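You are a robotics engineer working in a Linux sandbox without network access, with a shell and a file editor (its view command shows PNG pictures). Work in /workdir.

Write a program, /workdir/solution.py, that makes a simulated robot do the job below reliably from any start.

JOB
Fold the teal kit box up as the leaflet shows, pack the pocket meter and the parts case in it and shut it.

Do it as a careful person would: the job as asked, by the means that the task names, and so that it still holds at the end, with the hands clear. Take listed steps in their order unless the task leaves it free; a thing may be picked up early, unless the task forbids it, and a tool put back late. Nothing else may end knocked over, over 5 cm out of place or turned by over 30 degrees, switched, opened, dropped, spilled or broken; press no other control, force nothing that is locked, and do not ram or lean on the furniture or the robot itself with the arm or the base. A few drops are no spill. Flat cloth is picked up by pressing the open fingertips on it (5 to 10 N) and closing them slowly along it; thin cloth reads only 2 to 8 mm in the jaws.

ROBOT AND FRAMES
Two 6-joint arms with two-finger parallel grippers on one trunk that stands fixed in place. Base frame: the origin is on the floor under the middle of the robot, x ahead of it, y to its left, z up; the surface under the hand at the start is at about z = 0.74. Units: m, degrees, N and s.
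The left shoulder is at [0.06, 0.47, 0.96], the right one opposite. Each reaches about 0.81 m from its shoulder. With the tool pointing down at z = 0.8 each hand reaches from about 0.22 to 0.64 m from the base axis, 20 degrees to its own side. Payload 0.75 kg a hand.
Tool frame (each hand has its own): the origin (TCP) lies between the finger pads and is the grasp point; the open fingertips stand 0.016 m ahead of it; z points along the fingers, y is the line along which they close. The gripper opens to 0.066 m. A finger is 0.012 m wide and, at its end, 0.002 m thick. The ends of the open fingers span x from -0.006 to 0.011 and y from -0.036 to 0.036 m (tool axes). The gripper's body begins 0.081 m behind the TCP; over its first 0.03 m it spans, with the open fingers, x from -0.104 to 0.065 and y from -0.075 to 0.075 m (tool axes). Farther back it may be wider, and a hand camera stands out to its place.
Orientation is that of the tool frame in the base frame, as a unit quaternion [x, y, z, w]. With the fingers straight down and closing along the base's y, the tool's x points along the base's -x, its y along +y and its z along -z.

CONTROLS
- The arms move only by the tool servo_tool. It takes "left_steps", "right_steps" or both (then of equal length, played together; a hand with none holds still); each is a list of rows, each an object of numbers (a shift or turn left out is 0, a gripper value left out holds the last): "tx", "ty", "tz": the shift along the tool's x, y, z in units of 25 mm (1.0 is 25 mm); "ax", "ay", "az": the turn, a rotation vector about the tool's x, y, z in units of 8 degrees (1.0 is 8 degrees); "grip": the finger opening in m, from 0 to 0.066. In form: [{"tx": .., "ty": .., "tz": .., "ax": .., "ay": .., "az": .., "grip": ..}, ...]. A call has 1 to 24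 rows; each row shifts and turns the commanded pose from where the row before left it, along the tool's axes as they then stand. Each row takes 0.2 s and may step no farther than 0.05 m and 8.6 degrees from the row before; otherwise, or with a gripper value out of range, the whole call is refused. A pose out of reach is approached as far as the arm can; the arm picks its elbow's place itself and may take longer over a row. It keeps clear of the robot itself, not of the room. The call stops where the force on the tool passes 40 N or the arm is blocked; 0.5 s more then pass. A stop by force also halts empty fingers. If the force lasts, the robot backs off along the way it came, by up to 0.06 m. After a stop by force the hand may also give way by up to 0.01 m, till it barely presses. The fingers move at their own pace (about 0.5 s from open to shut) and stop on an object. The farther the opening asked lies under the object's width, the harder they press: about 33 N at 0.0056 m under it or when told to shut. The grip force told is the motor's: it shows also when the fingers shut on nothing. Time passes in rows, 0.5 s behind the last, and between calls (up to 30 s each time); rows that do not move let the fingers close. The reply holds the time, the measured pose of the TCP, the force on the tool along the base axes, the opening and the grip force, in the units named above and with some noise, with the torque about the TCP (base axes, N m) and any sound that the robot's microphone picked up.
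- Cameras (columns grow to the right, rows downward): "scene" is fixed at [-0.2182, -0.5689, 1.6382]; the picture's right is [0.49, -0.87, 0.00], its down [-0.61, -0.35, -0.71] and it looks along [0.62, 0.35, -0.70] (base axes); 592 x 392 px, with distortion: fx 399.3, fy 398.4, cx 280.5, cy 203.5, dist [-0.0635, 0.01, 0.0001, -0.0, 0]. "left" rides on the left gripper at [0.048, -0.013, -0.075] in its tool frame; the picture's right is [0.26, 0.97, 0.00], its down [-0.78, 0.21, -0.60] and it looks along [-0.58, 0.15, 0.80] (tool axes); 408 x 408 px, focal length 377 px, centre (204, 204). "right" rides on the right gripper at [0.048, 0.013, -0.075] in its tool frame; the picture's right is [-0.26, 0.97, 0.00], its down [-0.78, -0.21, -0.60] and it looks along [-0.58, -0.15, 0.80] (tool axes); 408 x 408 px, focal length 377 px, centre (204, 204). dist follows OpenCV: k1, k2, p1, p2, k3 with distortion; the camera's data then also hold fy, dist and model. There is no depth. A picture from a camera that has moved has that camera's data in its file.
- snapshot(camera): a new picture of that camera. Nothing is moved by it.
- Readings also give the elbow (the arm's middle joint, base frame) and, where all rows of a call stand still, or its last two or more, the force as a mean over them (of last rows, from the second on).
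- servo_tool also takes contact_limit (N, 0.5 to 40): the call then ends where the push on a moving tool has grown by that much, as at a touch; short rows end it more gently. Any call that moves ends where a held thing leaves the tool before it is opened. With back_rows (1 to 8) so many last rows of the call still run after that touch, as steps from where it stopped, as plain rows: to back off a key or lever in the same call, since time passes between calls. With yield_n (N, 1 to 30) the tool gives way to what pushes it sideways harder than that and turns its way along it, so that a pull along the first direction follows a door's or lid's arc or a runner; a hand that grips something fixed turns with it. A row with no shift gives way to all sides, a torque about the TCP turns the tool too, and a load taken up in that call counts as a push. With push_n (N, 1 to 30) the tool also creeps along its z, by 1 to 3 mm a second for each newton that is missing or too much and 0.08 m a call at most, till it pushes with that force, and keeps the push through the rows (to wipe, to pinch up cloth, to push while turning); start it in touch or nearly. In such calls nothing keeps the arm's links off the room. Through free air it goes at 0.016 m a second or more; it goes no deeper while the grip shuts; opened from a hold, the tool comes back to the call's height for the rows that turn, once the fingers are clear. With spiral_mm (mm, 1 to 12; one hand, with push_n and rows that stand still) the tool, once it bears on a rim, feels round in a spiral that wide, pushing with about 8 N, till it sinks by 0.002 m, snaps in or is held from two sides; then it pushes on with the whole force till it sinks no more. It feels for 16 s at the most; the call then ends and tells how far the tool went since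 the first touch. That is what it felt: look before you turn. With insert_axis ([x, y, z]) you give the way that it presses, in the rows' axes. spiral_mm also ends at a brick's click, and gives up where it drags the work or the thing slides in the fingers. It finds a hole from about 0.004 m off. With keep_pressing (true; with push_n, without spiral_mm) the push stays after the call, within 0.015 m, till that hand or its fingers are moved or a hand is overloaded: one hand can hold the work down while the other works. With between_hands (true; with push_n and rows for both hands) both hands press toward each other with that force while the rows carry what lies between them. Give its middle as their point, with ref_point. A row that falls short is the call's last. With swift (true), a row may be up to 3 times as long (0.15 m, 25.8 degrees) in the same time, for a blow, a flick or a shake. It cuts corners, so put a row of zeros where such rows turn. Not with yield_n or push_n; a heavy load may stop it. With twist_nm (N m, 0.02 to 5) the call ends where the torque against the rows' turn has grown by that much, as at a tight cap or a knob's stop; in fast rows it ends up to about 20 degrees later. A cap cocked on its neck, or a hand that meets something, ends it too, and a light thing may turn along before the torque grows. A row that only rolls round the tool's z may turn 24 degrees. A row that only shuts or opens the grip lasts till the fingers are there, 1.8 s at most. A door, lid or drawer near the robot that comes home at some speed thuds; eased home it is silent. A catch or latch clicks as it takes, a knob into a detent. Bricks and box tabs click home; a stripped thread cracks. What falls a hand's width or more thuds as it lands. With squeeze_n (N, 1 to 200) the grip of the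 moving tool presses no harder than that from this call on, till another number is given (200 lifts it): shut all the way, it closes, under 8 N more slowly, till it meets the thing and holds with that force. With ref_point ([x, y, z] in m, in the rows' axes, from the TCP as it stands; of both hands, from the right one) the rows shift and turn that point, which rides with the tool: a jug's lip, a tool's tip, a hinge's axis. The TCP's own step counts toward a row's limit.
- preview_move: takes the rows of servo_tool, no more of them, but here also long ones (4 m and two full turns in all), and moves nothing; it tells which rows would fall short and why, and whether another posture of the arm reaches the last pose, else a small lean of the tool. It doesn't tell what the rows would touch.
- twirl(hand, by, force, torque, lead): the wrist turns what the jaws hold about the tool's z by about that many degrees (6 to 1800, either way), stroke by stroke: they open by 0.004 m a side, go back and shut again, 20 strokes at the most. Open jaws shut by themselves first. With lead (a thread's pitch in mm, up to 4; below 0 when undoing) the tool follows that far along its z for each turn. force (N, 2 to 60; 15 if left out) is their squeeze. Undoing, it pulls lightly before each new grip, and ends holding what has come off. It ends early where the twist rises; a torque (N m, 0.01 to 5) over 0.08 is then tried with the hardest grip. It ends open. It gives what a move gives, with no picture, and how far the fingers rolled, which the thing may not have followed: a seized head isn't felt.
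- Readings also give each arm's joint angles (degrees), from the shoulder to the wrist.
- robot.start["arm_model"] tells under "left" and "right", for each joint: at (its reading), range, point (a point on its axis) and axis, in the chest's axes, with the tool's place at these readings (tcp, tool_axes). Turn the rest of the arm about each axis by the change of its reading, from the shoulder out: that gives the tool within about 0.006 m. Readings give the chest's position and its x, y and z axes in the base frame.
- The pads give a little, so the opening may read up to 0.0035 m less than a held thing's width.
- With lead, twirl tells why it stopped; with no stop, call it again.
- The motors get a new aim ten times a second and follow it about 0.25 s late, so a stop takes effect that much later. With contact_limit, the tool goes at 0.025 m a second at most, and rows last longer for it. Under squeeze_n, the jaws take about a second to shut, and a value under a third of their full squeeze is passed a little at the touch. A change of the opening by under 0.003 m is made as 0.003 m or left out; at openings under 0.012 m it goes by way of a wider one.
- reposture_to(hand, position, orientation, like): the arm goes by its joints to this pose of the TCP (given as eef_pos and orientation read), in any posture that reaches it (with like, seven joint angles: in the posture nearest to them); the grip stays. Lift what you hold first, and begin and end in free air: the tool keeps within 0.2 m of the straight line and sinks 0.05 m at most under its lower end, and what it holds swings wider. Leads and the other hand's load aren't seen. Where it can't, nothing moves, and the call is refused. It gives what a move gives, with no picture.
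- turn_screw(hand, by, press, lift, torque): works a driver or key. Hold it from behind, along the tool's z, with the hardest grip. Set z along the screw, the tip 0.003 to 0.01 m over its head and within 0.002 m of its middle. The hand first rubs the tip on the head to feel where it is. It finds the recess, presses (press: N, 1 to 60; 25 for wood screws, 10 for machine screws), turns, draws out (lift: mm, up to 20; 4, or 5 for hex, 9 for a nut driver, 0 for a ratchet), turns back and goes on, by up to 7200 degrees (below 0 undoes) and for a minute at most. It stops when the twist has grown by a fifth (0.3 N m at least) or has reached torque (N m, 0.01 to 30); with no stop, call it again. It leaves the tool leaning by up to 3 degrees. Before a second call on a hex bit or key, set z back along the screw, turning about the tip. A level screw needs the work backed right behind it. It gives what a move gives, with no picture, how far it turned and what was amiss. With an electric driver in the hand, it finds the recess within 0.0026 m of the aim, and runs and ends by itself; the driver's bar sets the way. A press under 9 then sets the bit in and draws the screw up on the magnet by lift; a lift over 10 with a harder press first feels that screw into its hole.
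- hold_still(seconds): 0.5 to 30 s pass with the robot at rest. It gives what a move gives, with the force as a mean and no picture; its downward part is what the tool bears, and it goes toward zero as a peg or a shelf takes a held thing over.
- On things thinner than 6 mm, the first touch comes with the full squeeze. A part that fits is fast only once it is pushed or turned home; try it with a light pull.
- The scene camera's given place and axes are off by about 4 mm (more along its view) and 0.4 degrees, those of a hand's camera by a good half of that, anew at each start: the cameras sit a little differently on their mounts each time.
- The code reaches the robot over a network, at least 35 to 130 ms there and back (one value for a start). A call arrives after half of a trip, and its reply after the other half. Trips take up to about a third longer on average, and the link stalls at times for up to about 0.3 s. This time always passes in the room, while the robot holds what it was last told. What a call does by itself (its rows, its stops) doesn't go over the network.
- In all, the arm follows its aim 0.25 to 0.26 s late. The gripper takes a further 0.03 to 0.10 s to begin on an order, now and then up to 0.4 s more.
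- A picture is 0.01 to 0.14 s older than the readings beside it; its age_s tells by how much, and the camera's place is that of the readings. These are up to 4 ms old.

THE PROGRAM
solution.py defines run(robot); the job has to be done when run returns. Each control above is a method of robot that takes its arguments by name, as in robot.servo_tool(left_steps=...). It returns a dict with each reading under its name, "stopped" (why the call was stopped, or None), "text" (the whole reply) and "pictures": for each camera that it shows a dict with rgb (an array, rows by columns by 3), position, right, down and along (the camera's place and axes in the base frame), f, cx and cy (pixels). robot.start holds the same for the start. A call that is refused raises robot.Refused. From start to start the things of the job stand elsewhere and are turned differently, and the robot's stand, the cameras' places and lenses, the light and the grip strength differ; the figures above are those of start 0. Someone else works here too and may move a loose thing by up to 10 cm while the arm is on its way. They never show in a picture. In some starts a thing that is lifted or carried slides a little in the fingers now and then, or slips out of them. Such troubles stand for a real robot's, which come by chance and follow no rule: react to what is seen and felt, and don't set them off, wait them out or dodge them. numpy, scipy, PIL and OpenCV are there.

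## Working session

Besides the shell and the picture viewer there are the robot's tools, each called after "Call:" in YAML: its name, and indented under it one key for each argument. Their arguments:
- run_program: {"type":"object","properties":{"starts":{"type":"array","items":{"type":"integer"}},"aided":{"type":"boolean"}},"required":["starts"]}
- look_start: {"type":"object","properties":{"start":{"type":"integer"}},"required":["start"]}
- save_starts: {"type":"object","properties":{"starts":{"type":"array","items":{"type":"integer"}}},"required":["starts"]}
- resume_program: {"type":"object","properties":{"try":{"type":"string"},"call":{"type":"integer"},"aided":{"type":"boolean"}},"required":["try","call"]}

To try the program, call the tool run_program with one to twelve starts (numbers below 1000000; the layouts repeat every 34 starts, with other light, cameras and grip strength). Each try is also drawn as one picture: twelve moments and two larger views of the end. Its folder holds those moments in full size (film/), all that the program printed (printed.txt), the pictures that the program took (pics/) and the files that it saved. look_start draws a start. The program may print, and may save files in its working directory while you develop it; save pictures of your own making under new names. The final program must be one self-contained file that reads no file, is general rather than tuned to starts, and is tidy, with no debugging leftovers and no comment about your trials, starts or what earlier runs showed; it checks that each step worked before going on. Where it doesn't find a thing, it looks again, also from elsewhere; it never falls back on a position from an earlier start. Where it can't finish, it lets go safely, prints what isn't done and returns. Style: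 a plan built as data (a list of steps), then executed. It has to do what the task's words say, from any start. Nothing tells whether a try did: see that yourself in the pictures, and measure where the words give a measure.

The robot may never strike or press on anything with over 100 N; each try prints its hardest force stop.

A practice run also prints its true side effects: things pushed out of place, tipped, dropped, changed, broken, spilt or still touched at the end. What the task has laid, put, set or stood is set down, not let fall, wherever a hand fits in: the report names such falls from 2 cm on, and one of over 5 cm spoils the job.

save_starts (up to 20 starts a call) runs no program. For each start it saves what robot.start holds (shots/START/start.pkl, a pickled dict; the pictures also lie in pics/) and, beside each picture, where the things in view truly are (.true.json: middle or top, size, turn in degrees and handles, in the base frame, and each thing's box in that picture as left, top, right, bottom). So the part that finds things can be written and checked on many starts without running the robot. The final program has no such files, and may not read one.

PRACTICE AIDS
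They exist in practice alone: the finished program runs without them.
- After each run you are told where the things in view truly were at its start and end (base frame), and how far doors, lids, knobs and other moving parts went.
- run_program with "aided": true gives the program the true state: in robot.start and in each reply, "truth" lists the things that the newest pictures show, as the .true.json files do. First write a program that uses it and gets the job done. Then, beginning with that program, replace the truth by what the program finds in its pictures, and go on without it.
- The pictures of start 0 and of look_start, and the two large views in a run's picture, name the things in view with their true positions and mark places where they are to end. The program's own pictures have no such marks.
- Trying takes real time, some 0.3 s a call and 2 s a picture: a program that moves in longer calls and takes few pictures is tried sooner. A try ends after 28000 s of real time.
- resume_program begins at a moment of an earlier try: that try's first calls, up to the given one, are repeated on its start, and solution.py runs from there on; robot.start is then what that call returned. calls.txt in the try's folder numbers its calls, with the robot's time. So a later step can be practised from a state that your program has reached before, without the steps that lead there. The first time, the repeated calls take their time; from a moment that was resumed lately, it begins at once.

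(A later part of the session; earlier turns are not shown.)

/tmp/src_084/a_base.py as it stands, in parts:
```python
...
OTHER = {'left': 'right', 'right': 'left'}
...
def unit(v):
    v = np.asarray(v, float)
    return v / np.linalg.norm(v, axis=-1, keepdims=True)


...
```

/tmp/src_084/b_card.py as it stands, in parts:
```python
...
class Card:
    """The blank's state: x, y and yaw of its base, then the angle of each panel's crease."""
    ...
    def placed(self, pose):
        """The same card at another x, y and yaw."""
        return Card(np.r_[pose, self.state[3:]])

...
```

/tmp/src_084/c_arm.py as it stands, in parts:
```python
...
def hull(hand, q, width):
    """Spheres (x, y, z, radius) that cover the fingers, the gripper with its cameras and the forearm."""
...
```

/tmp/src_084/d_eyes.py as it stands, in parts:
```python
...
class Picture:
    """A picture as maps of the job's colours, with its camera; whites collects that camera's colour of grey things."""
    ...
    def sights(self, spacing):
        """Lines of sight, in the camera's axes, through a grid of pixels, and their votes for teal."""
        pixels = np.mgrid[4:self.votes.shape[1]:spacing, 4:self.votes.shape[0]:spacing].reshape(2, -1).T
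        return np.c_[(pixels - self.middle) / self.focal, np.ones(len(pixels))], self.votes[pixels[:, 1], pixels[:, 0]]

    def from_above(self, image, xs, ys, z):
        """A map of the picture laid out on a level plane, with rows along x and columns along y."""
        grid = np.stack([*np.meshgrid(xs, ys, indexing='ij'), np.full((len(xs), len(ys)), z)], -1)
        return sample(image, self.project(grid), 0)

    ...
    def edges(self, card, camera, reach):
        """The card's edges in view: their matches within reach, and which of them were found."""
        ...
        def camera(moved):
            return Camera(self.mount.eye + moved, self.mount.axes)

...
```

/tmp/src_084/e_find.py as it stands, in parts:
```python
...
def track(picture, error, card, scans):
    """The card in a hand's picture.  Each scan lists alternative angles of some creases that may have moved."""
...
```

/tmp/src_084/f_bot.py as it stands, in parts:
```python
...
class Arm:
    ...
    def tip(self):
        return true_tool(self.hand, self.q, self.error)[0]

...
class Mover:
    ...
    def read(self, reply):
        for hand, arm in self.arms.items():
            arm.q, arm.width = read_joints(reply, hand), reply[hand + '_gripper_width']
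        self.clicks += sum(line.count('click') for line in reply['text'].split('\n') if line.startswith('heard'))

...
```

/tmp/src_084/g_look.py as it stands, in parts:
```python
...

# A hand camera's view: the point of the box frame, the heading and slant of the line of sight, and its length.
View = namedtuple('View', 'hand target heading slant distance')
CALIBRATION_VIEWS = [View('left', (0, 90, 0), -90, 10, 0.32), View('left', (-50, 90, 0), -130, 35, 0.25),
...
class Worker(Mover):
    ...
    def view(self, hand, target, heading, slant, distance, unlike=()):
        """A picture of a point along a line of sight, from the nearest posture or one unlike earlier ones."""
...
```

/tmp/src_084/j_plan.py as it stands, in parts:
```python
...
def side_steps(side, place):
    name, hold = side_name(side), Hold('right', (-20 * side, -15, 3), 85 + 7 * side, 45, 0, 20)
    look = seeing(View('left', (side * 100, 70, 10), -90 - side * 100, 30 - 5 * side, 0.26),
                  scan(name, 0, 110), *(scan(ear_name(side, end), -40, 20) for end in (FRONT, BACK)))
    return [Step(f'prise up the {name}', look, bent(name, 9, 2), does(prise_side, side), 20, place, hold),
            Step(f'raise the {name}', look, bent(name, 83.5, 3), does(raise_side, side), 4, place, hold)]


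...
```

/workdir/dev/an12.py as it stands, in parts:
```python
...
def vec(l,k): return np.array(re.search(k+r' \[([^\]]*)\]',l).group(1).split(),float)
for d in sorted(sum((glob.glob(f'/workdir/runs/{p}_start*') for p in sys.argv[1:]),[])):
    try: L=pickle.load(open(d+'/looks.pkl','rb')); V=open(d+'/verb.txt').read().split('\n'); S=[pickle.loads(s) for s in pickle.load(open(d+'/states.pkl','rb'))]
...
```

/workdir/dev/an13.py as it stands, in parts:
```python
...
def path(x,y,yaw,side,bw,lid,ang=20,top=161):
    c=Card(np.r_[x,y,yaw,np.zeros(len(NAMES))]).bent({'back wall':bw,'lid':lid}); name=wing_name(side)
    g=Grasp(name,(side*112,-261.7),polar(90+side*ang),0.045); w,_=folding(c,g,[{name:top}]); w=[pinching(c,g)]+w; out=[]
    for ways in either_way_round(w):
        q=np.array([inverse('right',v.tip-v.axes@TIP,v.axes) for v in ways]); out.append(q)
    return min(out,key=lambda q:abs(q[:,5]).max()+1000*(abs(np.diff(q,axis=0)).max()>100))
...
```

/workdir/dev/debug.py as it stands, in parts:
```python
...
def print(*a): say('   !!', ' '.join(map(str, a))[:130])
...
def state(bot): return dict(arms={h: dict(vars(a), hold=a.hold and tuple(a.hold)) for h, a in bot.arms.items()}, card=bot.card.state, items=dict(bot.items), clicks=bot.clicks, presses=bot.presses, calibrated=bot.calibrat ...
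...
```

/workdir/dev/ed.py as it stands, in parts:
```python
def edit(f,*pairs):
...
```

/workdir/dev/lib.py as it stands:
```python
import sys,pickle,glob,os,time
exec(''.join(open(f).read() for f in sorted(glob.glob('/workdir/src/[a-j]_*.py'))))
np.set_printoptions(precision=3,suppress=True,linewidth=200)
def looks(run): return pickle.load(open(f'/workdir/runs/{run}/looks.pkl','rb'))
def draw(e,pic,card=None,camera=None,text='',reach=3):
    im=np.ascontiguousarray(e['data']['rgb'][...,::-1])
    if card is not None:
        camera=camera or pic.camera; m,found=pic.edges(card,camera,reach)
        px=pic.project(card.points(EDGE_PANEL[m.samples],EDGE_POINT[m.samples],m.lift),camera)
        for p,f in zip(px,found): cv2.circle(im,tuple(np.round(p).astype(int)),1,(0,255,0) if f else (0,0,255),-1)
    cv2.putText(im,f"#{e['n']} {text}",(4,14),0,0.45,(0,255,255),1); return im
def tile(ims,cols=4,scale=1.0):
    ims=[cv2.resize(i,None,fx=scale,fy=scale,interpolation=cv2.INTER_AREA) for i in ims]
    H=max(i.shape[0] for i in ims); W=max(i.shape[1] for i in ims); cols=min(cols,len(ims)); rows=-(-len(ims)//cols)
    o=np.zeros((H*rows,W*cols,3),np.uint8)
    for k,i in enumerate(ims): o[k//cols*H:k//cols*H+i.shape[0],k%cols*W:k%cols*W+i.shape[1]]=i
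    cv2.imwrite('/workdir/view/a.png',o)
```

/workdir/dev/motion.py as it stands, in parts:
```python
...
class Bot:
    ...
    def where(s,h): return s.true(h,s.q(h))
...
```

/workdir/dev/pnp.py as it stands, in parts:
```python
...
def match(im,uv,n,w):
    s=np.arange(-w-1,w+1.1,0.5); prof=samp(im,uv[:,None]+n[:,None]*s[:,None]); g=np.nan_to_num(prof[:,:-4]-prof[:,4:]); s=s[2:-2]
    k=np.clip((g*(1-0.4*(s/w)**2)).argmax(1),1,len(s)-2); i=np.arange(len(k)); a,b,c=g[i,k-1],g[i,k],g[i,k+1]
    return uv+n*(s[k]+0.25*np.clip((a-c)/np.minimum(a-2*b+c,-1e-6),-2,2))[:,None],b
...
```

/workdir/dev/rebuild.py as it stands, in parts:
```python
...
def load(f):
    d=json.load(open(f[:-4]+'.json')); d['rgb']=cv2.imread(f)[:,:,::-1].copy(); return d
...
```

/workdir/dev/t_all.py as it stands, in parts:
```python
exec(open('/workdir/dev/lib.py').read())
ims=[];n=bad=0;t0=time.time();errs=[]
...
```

```bash
cd /workdir && nproc && free -g | head -2 && ls runs | sed 's/_start.*//' | uniq -c | tail -14 | tr '\n' ';' && cat dev/t_all.py && cat > dev/an14.py <<'E'
exec(open('/workdir/dev/lib.py').read())
from collections import defaultdict
rows=defaultdict(list)
for d in sorted(sum((glob.glob(f'/workdir/runs/{p}_start*') for p in sys.argv[1:]),[])):
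    run=os.path.basename(d)
    if not os.path.exists(d+'/looks.pkl'): continue
    L=[e for e in looks(run) if e['kind']=='track']
    for e in L:
        c=Card(e['result']); names={n for sc in e['scans'] for a in sc for n in a}
        for n in names:
            if n in e['angles']: rows[e['step'],n].append((c[n]-e['angles'][n],run,e['n'],c[n],e['angles'][n]))
for (st,n),r in rows.items():
    err=np.array([x[0] for x in r]); w=sorted(r,key=lambda x:-abs(x[0]))[:2]
    print('%-30s %-15s n=%3d mean %5.1f sd %4.1f | '%(st[:30],n,len(r),err.mean(),err.std()),'; '.join('%s#%d %.0f/%.0f'%(x[1].replace('_start',':'),x[2],x[3],x[4]) for x in w))
E
python3 dev/an14.py 082 083 084
```

```text
2
               total        used        free      shared  buff/cache   available
Mem:               3           0           3           0           0           3
      1 071;      1 072;      1 073;      1 074;     12 075;     12 076;      1 077;     12 078;      5 079;      1 080;      8 081;     12 082;     12 083;     12 084;exec(open('/workdir/dev/lib.py').read())
ims=[];n=bad=0;t0=time.time();errs=[]
for run in sys.argv[1:]:
    for e in looks(run):
        if e['kind']!='track' or e['box'] is None or not e['scans']: continue
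        if np.hypot(*(e['card'][:2]-e['box'][:2]))>0.05: continue
        pic=Picture(e['data'],e['hand'],e['q']); pic.camera=pic.placed(e['error']); s=track(pic,e['error'],Card(e['card']),e['scans'])
        loose={k for sc in e['scans'] for a in sc for k in a}
        d={k:s.card[k]-a for k,a in e['angles'].items() if k in loose}; n+=1
        if 'wall top' in d and 'inner wall' in d: d['wall top']+=d.pop('inner wall')
        errs+=[abs(v) for v in d.values()]
        pe=np.hypot(*(s.card.state[:2]-e['box'][:2]))*1000
        ok=s.share>0.79
        if max(map(abs,d.values()),default=0)>6 or pe>11 or not ok:
            bad+=1
            t=' '.join('%s=%.0f/%.0f'%(''.join(w[0] for w in k.split()),s.card[k],a) for k,a in e['angles'].items() if abs(a-s.card[k])>4 and k in loose)
            print(run,e['n'],e['step'],round(s.share,2),'pos %.0f'%pe,t); ims.append(draw(e,pic,s.card,text=t))
print(n,bad,'%.1fs each'%((time.time()-t0)/n),np.percentile(errs,[50,90,97]))
if ims: tile(ims[:12],3 if len(ims)<7 else 4,1.1 if len(ims)<7 else 0.85)
prise up the near side         near front ear  n=118 mean   1.0 sd  1.0 |  084:1039#134 5/0; 083:1039#134 5/0
prise up the near side         near side       n=118 mean  -1.0 sd  3.3 |  083:1039#126 6/22; 084:1039#134 8/24
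prise up the near side         near back ear   n= 94 mean   1.4 sd  4.8 |  084:1038#118 20/0; 083:1036#103 15/0
raise the near side            near front ear  n= 39 mean   0.6 sd  0.2 |  082:22#148 -21/-22; 082:22#140 -7/-8
raise the near side            near side       n= 39 mean  -1.5 sd  0.4 |  082:22#148 87/90; 084:1025#137 88/90
raise the near side            near back ear   n= 32 mean  14.4 sd 10.6 |  084:1025#137 15/-23; 084:1038#126 20/-12
prise up the far side          far front ear   n=121 mean   0.4 sd  0.7 |  084:1023#154 -7/0; 083:1040#150 1/0
prise up the far side          far side        n=121 mean  -0.2 sd  0.8 |  084:1039#183 20/18; 084:1042#156 -1/0
prise up the far side          far back ear    n=107 mean   0.2 sd  1.6 |  084:1021#202 -6/0; 083:1034#158 6/0
raise the far side             far front ear   n= 36 mean   0.3 sd  0.2 |  082:22#188 -12/-13; 083:1036#160 -12/-12
raise the far side             far side        n= 36 mean  -1.1 sd  0.4 |  082:22#188 86/88; 084:1021#210 86/87
raise the far side             far back ear    n= 33 mean  11.0 sd  4.6 |  083:1020#186 0/-15; 084:1032#155 1/-15
fold in the far front ear      far front ear   n= 95 mean  -0.2 sd  0.5 |  082:17#183 -18/-14; 083:1028#215 -15/-13
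fold in the far front ear      near front ear  n= 90 mean  -0.5 sd  0.4 |  082:22#207 -23/-22; 083:1020#205 -13/-12
fold in the near front ear     far front ear   n= 33 mean   0.5 sd  0.4 |  083:1030#188 90/89; 082:15#227 90/89
fold in the near front ear     near front ear  n= 21 mean   0.3 sd  0.2 |  082:11#236 92/91; 083:1040#214 91/91
fold in the far back ear       far back ear    n=108 mean  -0.4 sd  0.3 |  082:15#246 87/89; 084:1033#216 87/88
fold in the far back ear       near back ear   n=108 mean  -0.2 sd  0.3 |  084:1029#223 -12/-11; 083:1036#204 -17/-16
fold in the near back ear      far back ear    n= 36 mean  -0.2 sd  0.5 |  084:1032#223 88/89; 083:1026#245 88/89
fold in the near back ear      near back ear   n= 36 mean   0.1 sd  0.2 |  084:1027#219 91/90; 083:1024#236 90/89
prise up the front             front wall      n=122 mean  -0.3 sd  0.8 |  083:1026#256 -2/0; 083:1022#260 -2/0
prise up the front             inner wall      n=122 mean   0.2 sd  0.9 |  083:1030#234 4/-0; 083:1028#283 2/-0
prise up the front             wall top        n=122 mean   0.2 sd  1.4 |  083:1026#256 3/-0; 083:1030#234 6/9
roll the front over the ears   front wall      n= 36 mean   0.0 sd  0.4 |  082:28#298 88/90; 084:1038#277 89/90
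roll the front over the ears   inner wall      n= 36 mean  -0.5 sd  0.5 |  083:1024#277 98/99; 083:1028#308 98/99
roll the front over the ears   wall top        n= 36 mean   0.8 sd  0.7 |  083:1024#277 82/80; 083:1030#249 82/80
lock the front                 front wall      n= 36 mean  -0.2 sd  0.3 |  082:22#297 89/89; 082:28#308 89/89
lock the front                 inner wall      n= 36 mean   0.0 sd  1.0 |  082:1#334 90/92; 082:5#282 90/88
lock the front                 wall top        n= 36 mean   2.2 sd  1.0 |  084:1029#291 91/87; 082:1#334 91/87
prise up the lid               lid             n=127 mean  -1.0 sd  0.6 |  082:17#299 1/4; 083:1032#282 -3/-0
prise up the lid               back wall       n=109 mean   0.8 sd  0.6 |  082:17#299 3/0; 083:1032#282 2/0
raise the lid                  flap            n= 78 mean  -0.2 sd  3.3 |  083:1030#318 -12/1; 083:1030#302 -11/1
raise the lid                  lid             n= 78 mean  -0.1 sd  0.7 |  083:1039#320 2/4; 084:1032#290 1/3
raise the lid                  back wall       n= 78 mean   0.3 sd  0.6 |  083:1024#313 5/4; 083:1039#320 2/0
fold in the far wing           flap            n= 35 mean   1.1 sd  1.0 |  083:1040#330 -1/-4; 084:1025#332 -2/-4
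fold in the far wing           lid             n= 35 mean   0.1 sd  0.7 |  082:17#319 7/8; 084:1021#371 3/1
fold in the far wing           back wall       n= 35 mean  -0.2 sd  0.4 |  084:1021#371 32/33; 082:17#319 31/30
fold in the near wing          flap            n= 35 mean  -0.8 sd  1.0 |  083:1028#362 -8/-6; 083:1038#344 -8/-5
fold in the near wing          lid             n= 35 mean   0.8 sd  0.6 |  082:15#341 8/6; 082:9#348 8/7
fold in the near wing          back wall       n= 35 mean  -0.5 sd  0.4 |  082:1#378 27/29; 082:15#341 29/30
fold in the flap               flap            n= 35 mean  -2.2 sd  0.4 |  084:1030#325 78/82; 082:15#349 78/81
fold in the flap               lid             n= 32 mean   1.4 sd  0.8 |  082:15#349 11/8; 084:1030#325 2/-1
fold in the flap               back wall       n= 35 mean  -0.5 sd  0.5 |  082:15#349 6/8; 084:1042#357 11/12
shut the lid                   lid             n= 60 mean   1.1 sd  1.6 |  083:1036#394 3/-0; 083:1024#397 2/-1
shut the lid                   back wall       n= 46 mean  -0.4 sd  0.7 |  083:1036#394 11/13; 084:1025#398 13/15
raise the lid                  far wing        n= 17 mean   0.6 sd  0.7 |  082:5#309 3/1; 082:13#281 2/0
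raise the lid                  near wing       n= 12 mean  -0.3 sd  1.4 |  082:15#315 -3/0; 083:1030#312 -2/0
fold in the far wing           far wing        n=  8 mean   1.4 sd  1.0 |  082:17#319 92/88; 083:1026#339 90/88
fold in the near wing          far wing        n=  6 mean   1.0 sd  0.5 |  082:15#341 90/88; 082:17#327 90/88
fold in the flap               near wing       n=  7 mean   1.3 sd  0.2 |  084:1033#327 89/88; 083:1024#347 89/88
fold in the flap               far wing        n=  7 mean   1.4 sd  0.4 |  082:22#349 91/88; 082:15#349 90/88
fold in the far wing           near wing       n=  1 mean   2.1 sd  0.0 |  082:17#319 2/0
fold in the near wing          near wing       n=  3 mean   0.3 sd  0.3 |  083:1026#347 90/89; 084:1042#349 89/88
```

```bash
cd /workdir && cat > dev/t_mask.py <<'E'
exec(open('/workdir/dev/lib.py').read())
import re
def confine(self, balls):
    eye, axes = self.camera
    rows, columns = self.clear.shape
    pixels = np.mgrid[4:rows:8, 4:columns:8].transpose(1, 2, 0)[..., ::-1]
    rays = np.concatenate([(pixels - self.middle) / self.focal, np.ones((*pixels.shape[:2], 1))], -1) @ axes.T
    rays /= np.linalg.norm(rays, axis=-1, keepdims=True)
    offsets = balls[:, :3] - eye
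    distance, radius = np.linalg.norm(offsets, axis=1), balls[:, 3]
    keep = distance > radius + 0.002
    spread = np.arcsin(np.minimum(1, radius[keep] / distance[keep])) + np.radians(MARGIN)
    near = (rays @ (offsets[keep] / distance[keep, None]).T > np.cos(spread)).any(-1).astype(np.uint8)
    return cv2.resize(near, (columns, rows), interpolation=cv2.INTER_NEAREST)
MARGIN=4
def armlog(run):
    out={'left':[],'right':[]}
    for l in open(f'/workdir/runs/{run}/verb.txt'):
        m=re.match(r'#(\d+) \d+s \S+ ([lr]) tip.* w([\d.]+) q \[([^\]]*)\]',l)
        if m: out[{'l':'left','r':'right'}[m.group(2)]].append((int(m.group(1)),float(m.group(3))/1000,np.array(m.group(4).split(),float)))
    return out
def balls_of(e,log):
    o=OTHER[e['hand']]; n,w,q=[x for x in log[o] if x[0]<=e['n']][-1]
    return np.r_[hull(e['hand'],e['q']+e['error'][:6],0.066),hull(o,q,w)]
if __name__=='__main__':
    ims=[]
    for arg in sys.argv[1:]:
        run,ns=arg.split(':'); log=armlog(run)
        for e in looks(run):
            if e['kind']=='track' and str(e['n']) in ns.split(','):
                pic=Picture(e['data'],[],e['hand'],e['q']); pic.camera=pic.placed(e['error']); near=confine(pic,balls_of(e,log))
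                old=pic.clear.copy(); pic.clear=np.maximum(pic.clear,1-near).astype(np.uint8); pic.votes=np.where((old==0)&(near==0),-0.5,pic.votes)
                s=track(pic,e['error'],Card(e['card']),e['scans'])
                t=' '.join('%s=%.0f/%.0f'%(''.join(w[0] for w in n.split()),s.card[n],a) for n,a in e['angles'].items() if abs(a-s.card[n])>2)
                print(run,e['n'],round(s.share,2),t); im=draw(e,pic,s.card,text=t); im[...,2]=np.maximum(im[...,2],near*90); im[...,0]=np.maximum(im[...,0],(1-old)*90); ims.append(im)
    tile(ims,3 if len(ims)<7 else 4,1.1 if len(ims)<7 else 0.85)
E
python3 dev/t_mask.py 084_start1039:110,118,126,134,142,150 083_start1039:118,126
```

```text
084_start1039 110 0.95 fs=2/0
084_start1039 118 0.94 nbe=-5/0
084_start1039 126 0.95 fs=3/0
084_start1039 134 0.96 fs=3/0 nbe=5/0
084_start1039 142 0.96 fs=3/0 nbe=5/0
084_start1039 150 0.98 
083_start1039 118 0.92 nbe=-4/0
083_start1039 126 0.96 nbe=-3/0
```

View /workdir/view/a.png

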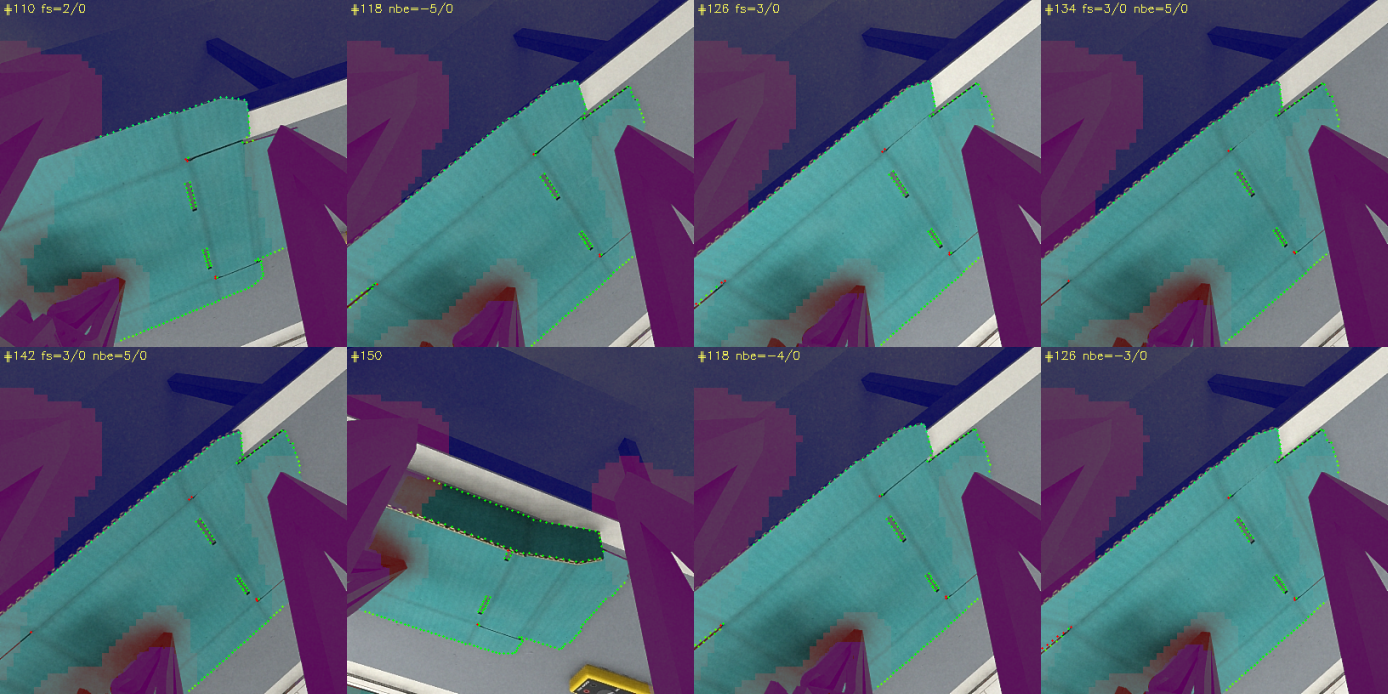

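```bash
cd /workdir && grep -n "def unit" -A3 src/a_base.py && python3 - <<'E'
import sys; sys.path.insert(0,'/workdir/dev')
from ed import edit
edit('d_eyes.py',('''    def from_above(self, image''','''    def unmask(self, balls):
        """Mistrust dark patches only where these spheres of the robot may show: the rest lies behind the card."""
        offsets, rays = balls[:, :3] - self.camera.eye, unit(self.sights(8)[0] @ self.camera.axes.T)
        sines = balls[:, 3] / np.linalg.norm(offsets, axis=1)
        free = (rays @ unit(offsets[sines < 0.9]).T < np.cos(np.arcsin(sines[sines < 0.9]) + np.radians(4))).all(1)
        self.clear |= np.kron(free.reshape(self.clear.shape[1] // 8, -1).T, np.ones((8, 8), np.uint8))

    def from_above(self, image'''))
edit('g_look.py',('''                continue
            for search in (False, True):''','''                continue
            picture.unmask(np.concatenate([arm.hull() for arm in self.arms.values()]))
            for search in (False, True):'''))
E
cat > dev/t_reg2.py <<'E'
exec(open('/workdir/dev/t_mask.py').read().replace("__name__=='__main__'","False"))
out=[]
for d in sorted(sum((glob.glob(f'/workdir/runs/{p}') for p in sys.argv[2:]),[])):
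    run=os.path.basename(d); log=armlog(run); whites={'left':[],'right':[],None:[]}
    for e in looks(run):
        if e['kind']=='snap': Picture(e['data'],whites[e['hand']],e['hand'],e['q']); continue
        pic=Picture(e['data'],list(whites[e['hand']]),e['hand'],e['q']); pic.camera=cam=pic.placed(e['error']); c=Card(e['result'])
        n0=len(pic.edges(c,cam,3)[1]); old=pic.clear.copy(); pic.unmask(balls_of(e,log)); n1=len(pic.edges(c,cam,3)[1])
        if n1-n0<4: continue
        s1=track(pic,e['error'],Card(e['card']),e['scans']); pic.clear=old; pic.camera=cam; s0=track(pic,e['error'],Card(e['card']),e['scans'])
        out.append(dict(run=run,n=e['n'],step=e['step'],n0=n0,n1=n1,s0=(s0.share,s0.card.state),s1=(s1.share,s1.card.state),box=e['box'],angles=e['angles'],loose={k for sc in e['scans'] for a in sc for k in a}))
    pickle.dump(out,open(sys.argv[1],'wb')); print(run,len(out),flush=True)
E
export OMP_NUM_THREADS=1 OPENBLAS_NUM_THREADS=1
(timeout 560 python3 dev/t_reg2.py /tmp/r1.pkl '084_start*' > /tmp/r1.log 2>&1 &) ; timeout 560 python3 dev/t_reg2.py /tmp/r2.pkl '083_start1039' '082_start*' > /tmp/r2.log 2>&1; cat /tmp/r1.log /tmp/r2.log
```

```text
30:def unit(v):
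31-    v = np.asarray(v, float)
32-    return v / np.linalg.norm(v, axis=-1, keepdims=True)
33-
084_start1021 10
084_start1023 17
084_start1025 22
084_start1027 34
084_start1029 37
084_start1030 42
084_start1031 49
084_start1032 55
084_start1033 63
084_start1038 68
082_start1 9
082_start11 14
082_start13 19
082_start15 24
082_start17 29
082_start22 34
082_start25 35
082_start28 47
082_start3 48
082_start5 50
082_start7 58
082_start9 60
083_start1039 97
```

```bash
cd /workdir && sleep 45; cat /tmp/r1.log | tail -2; cat > dev/t_reg3.py <<'E'
exec(open('/workdir/dev/lib.py').read())
R=sum((pickle.load(open(f,'rb')) for f in sys.argv[1:]),[])
def errs(r,k):
    c=Card(r[k][1]); d={n:c[n]-a for n,a in r['angles'].items() if n in r['loose']}
    return d, (np.hypot(*(c.state[:2]-r['box'][:2]))*1000 if r['box'] is not None else 0)
print(len(R),'share old %.3f new %.3f; min %.2f %.2f'%(*(np.mean([r[k][0] for r in R]) for k in ('s0','s1')),*(np.min([r[k][0] for r in R]) for k in ('s0','s1'))))
for k in ('s0','s1'): print(k,np.percentile([abs(v) for r in R for v in errs(r,k)[0].values()],[50,90,97,100]),np.percentile([errs(r,k)[1] for r in R],[50,90,100]))
for r in R:
    (d0,p0),(d1,p1)=errs(r,'s0'),errs(r,'s1')
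    ch={n:(round(d0[n]),round(d1[n])) for n in d0 if abs(d0[n]-d1[n])>2}
    if ch or abs(p0-p1)>1.5 or abs(r['s0'][0]-r['s1'][0])>0.05: print(r['run'],r['n'],r['step'][:22],r['n0'],r['n1'],'%.2f %.2f'%(r['s0'][0],r['s1'][0]),'pos %.1f %.1f'%(p0,p1),ch)
E
python3 dev/t_reg3.py /tmp/r1.pkl /tmp/r2.pkl
```

```text
084_start1039 106
084_start1042 112
209 share old 0.939 new 0.941; min 0.00 0.76
s0 [ 0.578  1.972  5.816 41.1  ] [2.306 4.48  6.378]
s1 [ 0.628  2.142  3.687 41.1  ] [ 2.41   4.32  20.962]
084_start1021 354 raise the lid 145 165 0.96 0.90 pos 3.5 3.2 {}
084_start1021 363 raise the lid 160 184 0.92 0.93 pos 4.5 2.9 {}
084_start1023 154 prise up the far side 85 150 0.87 0.98 pos 2.8 4.4 {'far front ear': (-7, 0)}
084_start1027 319 fold in the far wing 152 166 0.96 0.95 pos 2.3 2.2 {'flap': (2, -1)}
084_start1029 93 slide the blank within 205 241 0.98 0.90 pos 4.0 4.1 {}
084_start1031 334 fold in the far wing 148 163 0.97 0.94 pos 1.2 1.2 {'flap': (1, -2)}
084_start1032 307 fold in the far wing 154 165 0.97 0.93 pos 2.1 2.4 {'lid': (-1, 1), 'flap': (1, -2)}
084_start1038 330 fold in the far wing 154 163 0.95 0.94 pos 2.8 2.9 {'lid': (0, 2), 'flap': (1, -3)}
084_start1039 118 prise up the near side 104 137 0.92 0.94 pos 1.6 1.7 {'near side': (-11, 0), 'near front ear': (4, 1), 'near back ear': (-3, -5)}
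084_start1039 126 prise up the near side 104 138 0.90 0.95 pos 1.2 1.1 {'near side': (-15, 1), 'near front ear': (5, 1)}
084_start1039 134 prise up the near side 104 138 0.87 0.96 pos 1.4 0.9 {'near side': (-15, 1), 'near front ear': (5, 1), 'near back ear': (0, 5)}
084_start1039 142 prise up the near side 96 131 0.87 0.96 pos 1.5 1.3 {'near side': (-14, 1), 'near front ear': (5, 1), 'near back ear': (0, 5)}
084_start1039 269 prise up the front 140 172 0.99 0.94 pos 1.2 0.3 {}
084_start1039 329 raise the lid 121 154 0.95 0.95 pos 1.8 2.5 {'flap': (5, 7)}
084_start1039 346 fold in the far wing 110 161 0.95 0.96 pos 1.5 1.9 {'flap': (2, 0)}
082_start1 370 fold in the far wing 151 166 0.95 0.92 pos 3.6 3.0 {'flap': (1, -2)}
082_start11 348 fold in the far wing 159 173 0.97 0.96 pos 1.9 2.3 {'flap': (1, -2)}
082_start13 298 fold in the far wing 147 161 0.95 0.93 pos 3.8 4.3 {'flap': (2, 0)}
082_start15 324 raise the lid 152 184 0.83 0.85 pos 2.5 3.0 {'near wing': (1, 4)}
082_start15 333 fold in the far wing 132 161 0.95 0.96 pos 3.4 4.1 {'lid': (0, 2), 'flap': (3, 0)}
082_start22 325 raise the lid 156 181 0.87 0.87 pos 1.8 1.2 {'near wing': (0, 4)}
082_start25 91 slide the blank within 151 209 0.96 0.76 pos 2.3 2.3 {}
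082_start5 190 fold in the far front  38 110 0.00 0.99 pos 6.2 21.0 {}
082_start7 288 raise the lid 134 152 0.97 0.97 pos 3.7 3.7 {'flap': (-2, -5)}
082_start7 305 fold in the far wing 147 163 0.97 0.95 pos 3.2 3.4 {'flap': (1, -2)}
082_start9 91 slide the blank within 199 241 0.98 0.89 pos 3.2 3.3 {}
083_start1039 118 prise up the near side 107 140 0.92 0.92 pos 1.0 0.9 {'near side': (-10, 0), 'near front ear': (3, 1)}
083_start1039 126 prise up the near side 103 137 0.87 0.96 pos 1.5 0.9 {'near side': (-16, 1), 'near front ear': (5, 1)}
083_start1039 134 prise up the near side 104 139 0.87 0.96 pos 1.8 1.2 {'near side': (-15, 1), 'near front ear': (5, 1)}
083_start1039 318 prise up the lid 137 156 0.96 0.91 pos 2.2 2.7 {}
083_start1039 337 fold in the far wing 139 159 0.96 0.94 pos 1.5 1.7 {'lid': (-1, 1), 'flap': (3, 0)}
083_start1039 402 shut the lid 168 219 0.89 0.95 pos 1.7 1.5 {}
```

```bash
cd /workdir && grep -n -B3 -A4 "#190" runs/082_start5/out.txt | cut -c1-200; python3 dev/t_mask.py 082_start5:190 082_start25:91 082_start9:91 084_start1029:93 084_start1032:307 084_start1021:354
```

```text
48-   look #187 0.86 pose [373 20] -0.3 err [-0.9 1.9] 0.7 fs=87 ffe=-11 ns=86 nfe=-12/-10 nbe=-1/-10
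49-14 #187 489s fold in the far front ear
50-   poor track #189 0.79
51:   look #190 0.79 pose [373 20] -0.1 err [-1.0 1.9] 0.9 fs=87 ffe=-11 ns=86 nfe=-11 nbe=-2/-10
52-   look #196 0.89 pose [373 20] -0.1 err [-2.1 2.4] 0.9 fs=87 ffe=-11 ns=86 nfe=-10 nbe=-2/-10
53-   act #196
54-   look #204 0.88 pose [373 21] -0.4 err [-1.6 2.9] 0.6 fs=87 ffe=90? fbe=-1/-11 ns=86 nfe=-10 nbe=-2/-10
55-15 #204 548s fold in the near front ear
082_start5 190 0.98 l=-3/0 ffe=30/-11 nbe=-1/-10
082_start25 91 0.76 
082_start9 91 0.89 
084_start1029 93 0.9 
084_start1032 307 0.94 wt=92/88
084_start1021 354 0.9 wt=92/89 f=4/1 fs=91/89 ns=91/89
```

View /workdir/view/a.png

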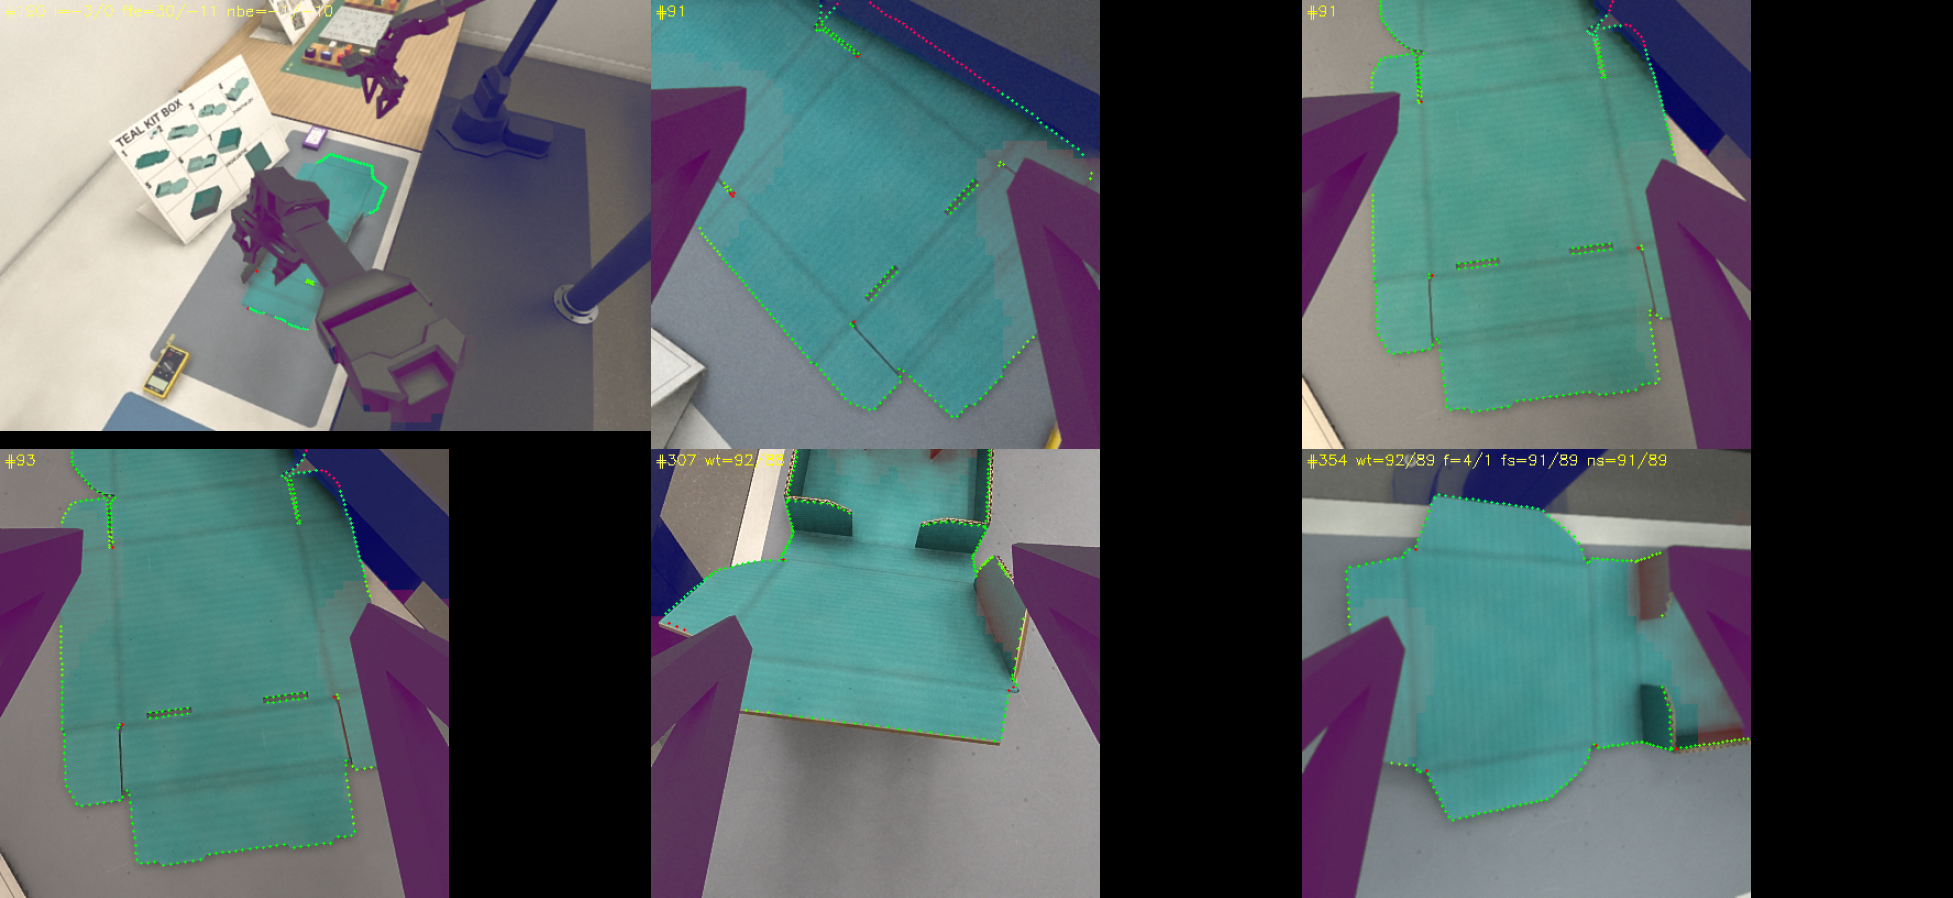

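```bash
cd /workdir && python3 - <<'E'
import sys; sys.path.insert(0,'/workdir/dev')
from ed import edit
edit('g_look.py',('''            picture.unmask(np.concatenate([arm.hull() for arm in self.arms.values()]))
''','''            if view.dark_behind:
                picture.unmask(np.concatenate([arm.hull() for arm in self.arms.values()]))
'''),('''# A hand camera's view: the point of the box frame, the heading and slant of the line of sight, and its length.
View = namedtuple('View', 'hand target heading slant distance')''','''# A hand camera's view: the point of the box frame, the heading and slant of the line of sight, its length,
# and whether the edge that matters may stand out against the dark beyond the bench.
View = namedtuple('View', 'hand target heading slant distance dark_behind', defaults=(False,))'''))
edit('j_plan.py',("30 - 5 * side, 0.26),","30 - 5 * side, 0.26, True),"))
E
./mk; python3 - <<'E'
exec(open('/workdir/dev/lib.py').read())
R=sum((pickle.load(open(f,'rb')) for f in ('/tmp/r1.pkl','/tmp/r2.pkl')),[])
for r in R:
    if 'side' in r['step']:
        n='near side' if 'near' in r['step'] else 'far side'
        print(r['run'],r['n'],r['step'],r['n0'],r['n1'],'%.2f %.2f'%(r['s0'][0],r['s1'][0]),'%.1f %.1f'%(Card(r['s0'][1])[n],Card(r['s1'][1])[n]),r['angles'].get(n))
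E
```

```text
1942 solution.py
084_start1021 178 prise up the far side 173 180 0.97 0.96 -0.5 -0.4 0.1
084_start1023 148 prise up the far side 103 120 0.97 0.97 0.1 0.1 0.1
084_start1023 154 prise up the far side 85 150 0.87 0.98 -1.4 -1.6 0.1
084_start1023 163 prise up the far side 87 115 0.95 0.97 17.1 17.0 16.2
084_start1023 172 raise the far side 84 145 0.98 0.98 86.6 86.3 87.1
084_start1025 161 prise up the far side 149 153 0.95 0.95 -1.4 -1.4 0.1
084_start1025 170 prise up the far side 100 113 0.97 0.97 17.5 17.4 17.2
084_start1025 179 raise the far side 148 162 0.93 0.94 85.4 85.3 87.1
084_start1038 144 prise up the far side 145 152 0.96 0.95 -1.5 -1.4 0.1
084_start1039 104 prise up the near side 119 145 0.90 0.91 -1.2 0.7 0.0
084_start1039 110 prise up the near side 96 121 0.96 0.95 -1.1 0.4 0.0
084_start1039 118 prise up the near side 104 137 0.92 0.94 -0.1 10.2 10.6
084_start1039 126 prise up the near side 104 138 0.90 0.95 4.7 21.2 19.9
084_start1039 134 prise up the near side 104 138 0.87 0.96 8.4 24.7 23.9
084_start1039 142 prise up the near side 96 131 0.87 0.96 12.4 26.7 25.9
084_start1039 183 prise up the far side 173 180 0.98 0.96 19.7 19.7 18.1
082_start17 144 prise up the far side 155 161 0.96 0.96 -0.9 -0.9 0.1
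082_start28 157 prise up the far side 163 172 0.97 0.98 -0.4 -0.3 0.1
082_start28 165 prise up the far side 162 174 0.97 0.97 -0.1 0.2 0.1
082_start28 173 prise up the far side 162 174 0.96 0.96 10.8 10.8 9.9
082_start28 181 raise the far side 181 185 0.98 0.99 85.9 85.9 86.7
083_start1039 104 prise up the near side 123 149 0.93 0.92 0.0 0.0 0.0
083_start1039 110 prise up the near side 96 122 0.96 0.95 -0.7 0.3 0.0
083_start1039 118 prise up the near side 107 140 0.92 0.92 2.8 12.9 12.7
083_start1039 126 prise up the near side 103 137 0.87 0.96 6.2 22.9 22.0
083_start1039 134 prise up the near side 104 139 0.87 0.96 9.8 25.8 24.9
083_start1039 142 raise the near side 143 147 0.97 0.97 86.4 86.4 88.1
```

Call:
run_program:
  starts: [1073,1075,1077,1078,1080,1081,1083,1084,1085,1069,1071,1079]
  aided: true

```text
start 1073: the program ran to its end; ended at 1194 s after 415 calls; force stops 0; side effects: none; picture: runs/085_start1073/film.png
truly, at the start (base frame, m): teal kit box middle [0.424, 0.064, 0.741], turned -161.0 degrees; pocket meter middle [0.434, 0.439, 0.748], turned 137.0 degrees; teal kit box inside top [0.425, 0.062, 0.743], turned -161.0 degrees; parts case middle [0.476, -0.319, 0.748], turned -73.0 degrees; teal kit box inner wall middle [0.37, 0.221, 0.741], turned to 0.0 degrees (shut 90.0, open 0.0); teal kit box wall top middle [0.379, 0.195, 0.741], turned to -0.0 degrees (shut 90.0, open 0.0); teal kit box front wall middle [0.388, 0.169, 0.741], turned to -0.0 degrees (shut 90.0, open 0.0); teal kit box left front ear middle [0.493, 0.206, 0.741], turned to -0.0 degrees (shut 90.0, open 0.0); teal kit box right back ear middle [0.355, -0.077, 0.741], turned to 0.0 degrees (shut 90.0, open 0.0); teal kit box right lid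 wing middle [0.399, -0.178, 0.741], turned to 0.0 degrees (shut 90.0, open 0.0); teal kit box right side middle [0.319, 0.028, 0.741], turned to 0.0 degrees (shut 90.0, open 0.0); teal kit box right front ear middle [0.283, 0.134, 0.741], turned to -0.0 degrees (shut 90.0, open 0.0); teal kit box back wall middle [0.46, -0.042, 0.741], turned to -0.0 degrees (shut 90.0, open 0.0); teal kit box lid middle [0.494, -0.142, 0.741], turned to 0.0 degrees (shut 90.0, open 0.0); teal kit box left side middle [0.529, 0.099, 0.741], turned to 0.0 degrees (shut 90.0, open 0.0); teal kit box left back ear middle [0.565, -0.006, 0.741], turned to 0.0 degrees (shut 90.0, open 0.0)
truly, at the end (base frame, m): teal kit box middle [0.376, 0.034, 0.741], turned -180.0 degrees; pocket meter middle [0.376, 0.062, 0.751], turned -90.0 degrees; teal kit box inside top [0.376, 0.033, 0.743], turned -180.0 degrees; parts case middle [0.381, -0.005, 0.751], turned -90.0 degrees; teal kit box wall top middle [0.376, 0.118, 0.791], turned to 89.1 degrees (shut 90.0, open 0.0); teal kit box front wall middle [0.376, 0.121, 0.766], turned to 89.4 degrees (shut 90.0, open 0.0); orange pulley middle [0.451, 0.575, 0.762], turned 180.0 degrees; teal kit box back wall middle [0.377, -0.052, 0.766], turned to 90.3 degrees (shut 90.0, open 0.0); teal kit box right back ear middle [0.318, -0.049, 0.766], turned to 89.8 degrees (shut 90.0, open 0.0); pulley rest middle [0.45, 0.575, 0.745], turned -90.0 degrees; teal kit box lid middle [0.376, 0.03, 0.787], turned to 92.0 degrees (shut 90.0, open 0.0); teal kit box left back ear middle [0.436, -0.049, 0.766], turned to 89.8 degrees (shut 90.0, open 0.0); teal kit box right side middle [0.29, 0.034, 0.766], turned to 89.5 degrees (shut 90.0, open 0.0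); teal kit box right lid wing middle [0.294, 0.032, 0.768], turned to 87.9 degrees (shut 90.0, open 0.0); teal kit box left side middle [0.463, 0.035, 0.766], turned to 89.5 degrees (shut 90.0, open 0.0); white bearing cap middle [0.489, 0.667, 0.762], turned -90.0 degrees
truly, parts that move: teal kit box inner wall turns from 90 (shut) to 0 (open) degrees: 0 at the start, -0.1 to 109.4 on the way, 90.1 at the end; teal kit box wall top turns from 90 (shut) to 0 (open) degrees: -0 at the start, -0.4 to 98.2 on the way, 89.1 at the end; teal kit box front wall turns from 90 (shut) to 0 (open) degrees: -0 at the start, -2.7 to 90.6 on the way, 89.4 at the end; teal kit box left front ear turns from 90 (shut) to 0 (open) degrees: -0 at the start, -25.8 to 150 on the way, 89.6 at the end; teal kit box right back ear turns from 90 (shut) to 0 (open) degrees: 0 at the start, -24 to 151.9 on the way, 89.8 at the end; teal kit box right lid wing turns from 90 (shut) to 0 (open) degrees: 0 at the start, 0 to 147 on the way, 87.9 at the end; teal kit box right side turns from 90 (shut) to 0 (open) degrees: 0 at the start, -0.1 to 144.7 on the way, 89.5 at the end; teal kit box right front ear turns from 90 (shut) to 0 (open) degrees: -0 at the start, -24 to 152.1 on the way, 89.6 at the end

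start 1075: the program ran to its end; ended at 1284 s after 467 calls; force stops 0; side effects: none; picture: runs/085_start1075/film.png
truly, at the start (base frame, m): teal kit box middle [0.334, -0.112, 0.741], turned -163.0 degrees; pocket meter middle [0.322, 0.294, 0.748], turned 69.0 degrees; teal kit box inside top [0.335, -0.113, 0.743], turned -163.0 degrees; parts case middle [0.339, -0.451, 0.751], turned 145.0 degrees; teal kit box left lid wing middle [0.495, -0.293, 0.741], turned to 0.0 degrees (shut 90.0, open 0.0); teal kit box lid middle [0.398, -0.32, 0.741], turned to -0.0 degrees (shut 90.0, open 0.0); teal kit box lid flap middle [0.428, -0.417, 0.741], turned to -0.0 degrees (shut 90.0, open 0.0); teal kit box inner wall middle [0.285, 0.047, 0.741], turned to 0.0 degrees (shut 90.0, open 0.0); teal kit box wall top middle [0.293, 0.021, 0.741], turned to 0.0 degrees (shut 90.0, open 0.0); teal kit box left front ear middle [0.407, 0.028, 0.741], turned to -0.0 degrees (shut 90.0, open 0.0); teal kit box front wall middle [0.302, -0.005, 0.741], turned to -0.0 degrees (shut 90.0, open 0.0); teal kit box back wall middle [0.367, -0.218, 0.741], turned to 0.0 degrees (shut 90.0, open 0.0); teal kit box left back ear middle [0.473, -0.185, 0.741], turned to 0.0 degrees (shut 90.0, open 0.0); teal kit box right lid wing middle [0.302, -0.352, 0.741], turned to 0.0 degrees (shut 90.0, open 0.0); teal kit box left side middle [0.44, -0.079, 0.741], turned to -0.0 degrees (shut 90.0, open 0.0); teal kit box right front ear middle [0.195, -0.037, 0.741], turned to 0.0 degrees (shut 90.0, open 0.0)
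truly, at the end (base frame, m): teal kit box middle [0.372, 0.039, 0.741], turned 178.0 degrees; pocket meter middle [0.378, 0.069, 0.751], turned 88.0 degrees; teal kit box inside top [0.372, 0.037, 0.743], turned 178.0 degrees; parts case middle [0.372, 0.001, 0.751], turned -92.0 degrees; orange pulley middle [0.351, 0.425, 0.762], turned 180.0 degrees; pulley rest middle [0.35, 0.425, 0.745], turned -90.0 degrees; teal kit box wall top middle [0.376, 0.122, 0.791], turned to 87.6 degrees (shut 90.0, open 0.0); teal kit box front wall middle [0.376, 0.126, 0.766], turned to 89.4 degrees (shut 90.0, open 0.0); white bearing post middle [0.461, 0.517, 0.773], turned -90.0 degrees; motor parts holder middle [0.425, 0.545, 0.75], turned -90.0 degrees; teal kit box back wall middle [0.369, -0.049, 0.766], turned to 87.2 degrees (shut 90.0, open 0.0); teal kit box right back ear middle [0.31, -0.042, 0.766], turned to 89.4 degrees (shut 90.0, open 0.0); teal kit box lid middle [0.372, 0.032, 0.794], turned to 90.5 degrees (shut 90.0, open 0.0); teal kit box right lid wing middle [0.29, 0.039, 0.775], turned to 88.9 degrees (shut 90.0, open 0.0); teal kit box right side middle [0.286, 0.042, 0.766], turned to 89.4 degrees (shut 90.0, open 0.0); teal kit box left back ear middle [0.428, -0.047, 0.766], turned to 89.4 degrees (shut 90.0, open 0.0)
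truly, parts that move: teal kit box left lid wing turns from 90 (shut) to 0 (open) degrees: 0 at the start, 0 to 146.3 on the way, 87.7 at the end; teal kit box lid turns from 90 (shut) to 0 (open) degrees: -0 at the start, -9.6 to 91.2 on the way, 90.5 at the end; teal kit box lid flap turns from 90 (shut) to 0 (open) degrees: -0 at the start, -18.5 to 137.6 on the way, 88.7 at the end; teal kit box inner wall turns from 90 (shut) to 0 (open) degrees: 0 at the start, -1.6 to 109.2 on the way, 91.6 at the end; teal kit box wall top turns from 90 (shut) to 0 (open) degrees: 0 at the start, -0.2 to 98.1 on the way, 87.6 at the end; teal kit box left front ear turns from 90 (shut) to 0 (open) degrees: -0 at the start, -27.9 to 151.1 on the way, 89.6 at the end; teal kit box front wall turns from 90 (shut) to 0 (open) degrees: -0 at the start, -3.5 to 90.5 on the way, 89.4 at the end; teal kit box back wall turns from 90 (shut) to 0 (open) degrees: 0 at the start, -2.1 to 90.5 on the way, 87.2 at the end

start 1077: the program ran to its end; ended at 1183 s after 416 calls; force stops 0; side effects: none; picture: runs/085_start1077/film.png
truly, at the start (base frame, m): teal kit box middle [0.461, 0.05, 0.741], turned -169.0 degrees; pocket meter middle [0.674, 0.328, 0.748], turned -149.0 degrees; teal kit box inside top [0.461, 0.048, 0.743], turned -169.0 degrees; parts case middle [0.53, -0.299, 0.751], turned 174.0 degrees; teal kit box right back ear middle [0.373, -0.08, 0.741], turned to 0.0 degrees (shut 90.0, open 0.0); teal kit box right lid wing middle [0.404, -0.186, 0.742], turned to 0.0 degrees (shut 90.0, open 0.0); teal kit box right side middle [0.352, 0.028, 0.741], turned to -0.0 degrees (shut 90.0, open 0.0); teal kit box back wall middle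 [0.482, -0.059, 0.741], turned to -0.0 degrees (shut 90.0, open 0.0); teal kit box inner wall middle [0.429, 0.213, 0.741], turned to 0.0 degrees (shut 90.0, open 0.0); teal kit box wall top middle [0.434, 0.186, 0.741], turned to 0.0 degrees (shut 90.0, open 0.0); teal kit box right front ear middle [0.33, 0.139, 0.741], turned to 0.0 degrees (shut 90.0, open 0.0); teal kit box lid middle [0.503, -0.163, 0.742], turned to 0.0 degrees (shut 90.0, open 0.0); teal kit box front wall middle [0.439, 0.159, 0.741], turned to 0.0 degrees (shut 90.0, open 0.0); teal kit box lid flap middle [0.523, -0.263, 0.741], turned to -0.0 degrees (shut 90.0, open 0.0); teal kit box left front ear middle [0.548, 0.182, 0.741], turned to -0.0 degrees (shut 90.0, open 0.0); teal kit box left back ear middle [0.591, -0.037, 0.741], turned to 0.0 degrees (shut 90.0, open 0.0)
truly, at the end (base frame, m): teal kit box middle [0.38, 0.041, 0.741], turned 179.0 degrees; pocket meter middle [0.383, 0.069, 0.751], turned -90.0 degrees; teal kit box inside top [0.38, 0.039, 0.743], turned 179.0 degrees; parts case middle [0.386, 0.005, 0.751], turned 90.0 degrees; teal kit box wall top middle [0.381, 0.125, 0.791], turned to 88.7 degrees (shut 90.0, open 0.0); teal kit box front wall middle [0.381, 0.128, 0.766], turned to 89.4 degrees (shut 90.0, open 0.0); teal kit box lid middle [0.379, 0.034, 0.793], turned to 91.3 degrees (shut 90.0, open 0.0); teal kit box back wall middle [0.378, -0.047, 0.766], turned to 87.3 degrees (shut 90.0, open 0.0); teal kit box right lid wing middle [0.297, 0.039, 0.774], turned to 87.9 degrees (shut 90.0, open 0.0); teal kit box right side middle [0.293, 0.043, 0.766], turned to 89.7 degrees (shut 90.0, open 0.0); teal kit box right back ear middle [0.319, -0.041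, 0.766], turned to 89.4 degrees (shut 90.0, open 0.0); teal kit box left back ear middle [0.437, -0.043, 0.766], turned to 89.4 degrees (shut 90.0, open 0.0); teal kit box left lid wing middle [0.462, 0.036, 0.774], turned to 87.8 degrees (shut 90.0, open 0.0); teal kit box left side middle [0.466, 0.039, 0.766], turned to 89.7 degrees (shut 90.0, open 0.0); white bearing post middle [0.561, 0.667, 0.773], turned -90.0 degrees; field coil middle [0.395, 0.735, 0.753], turned -90.0 degrees
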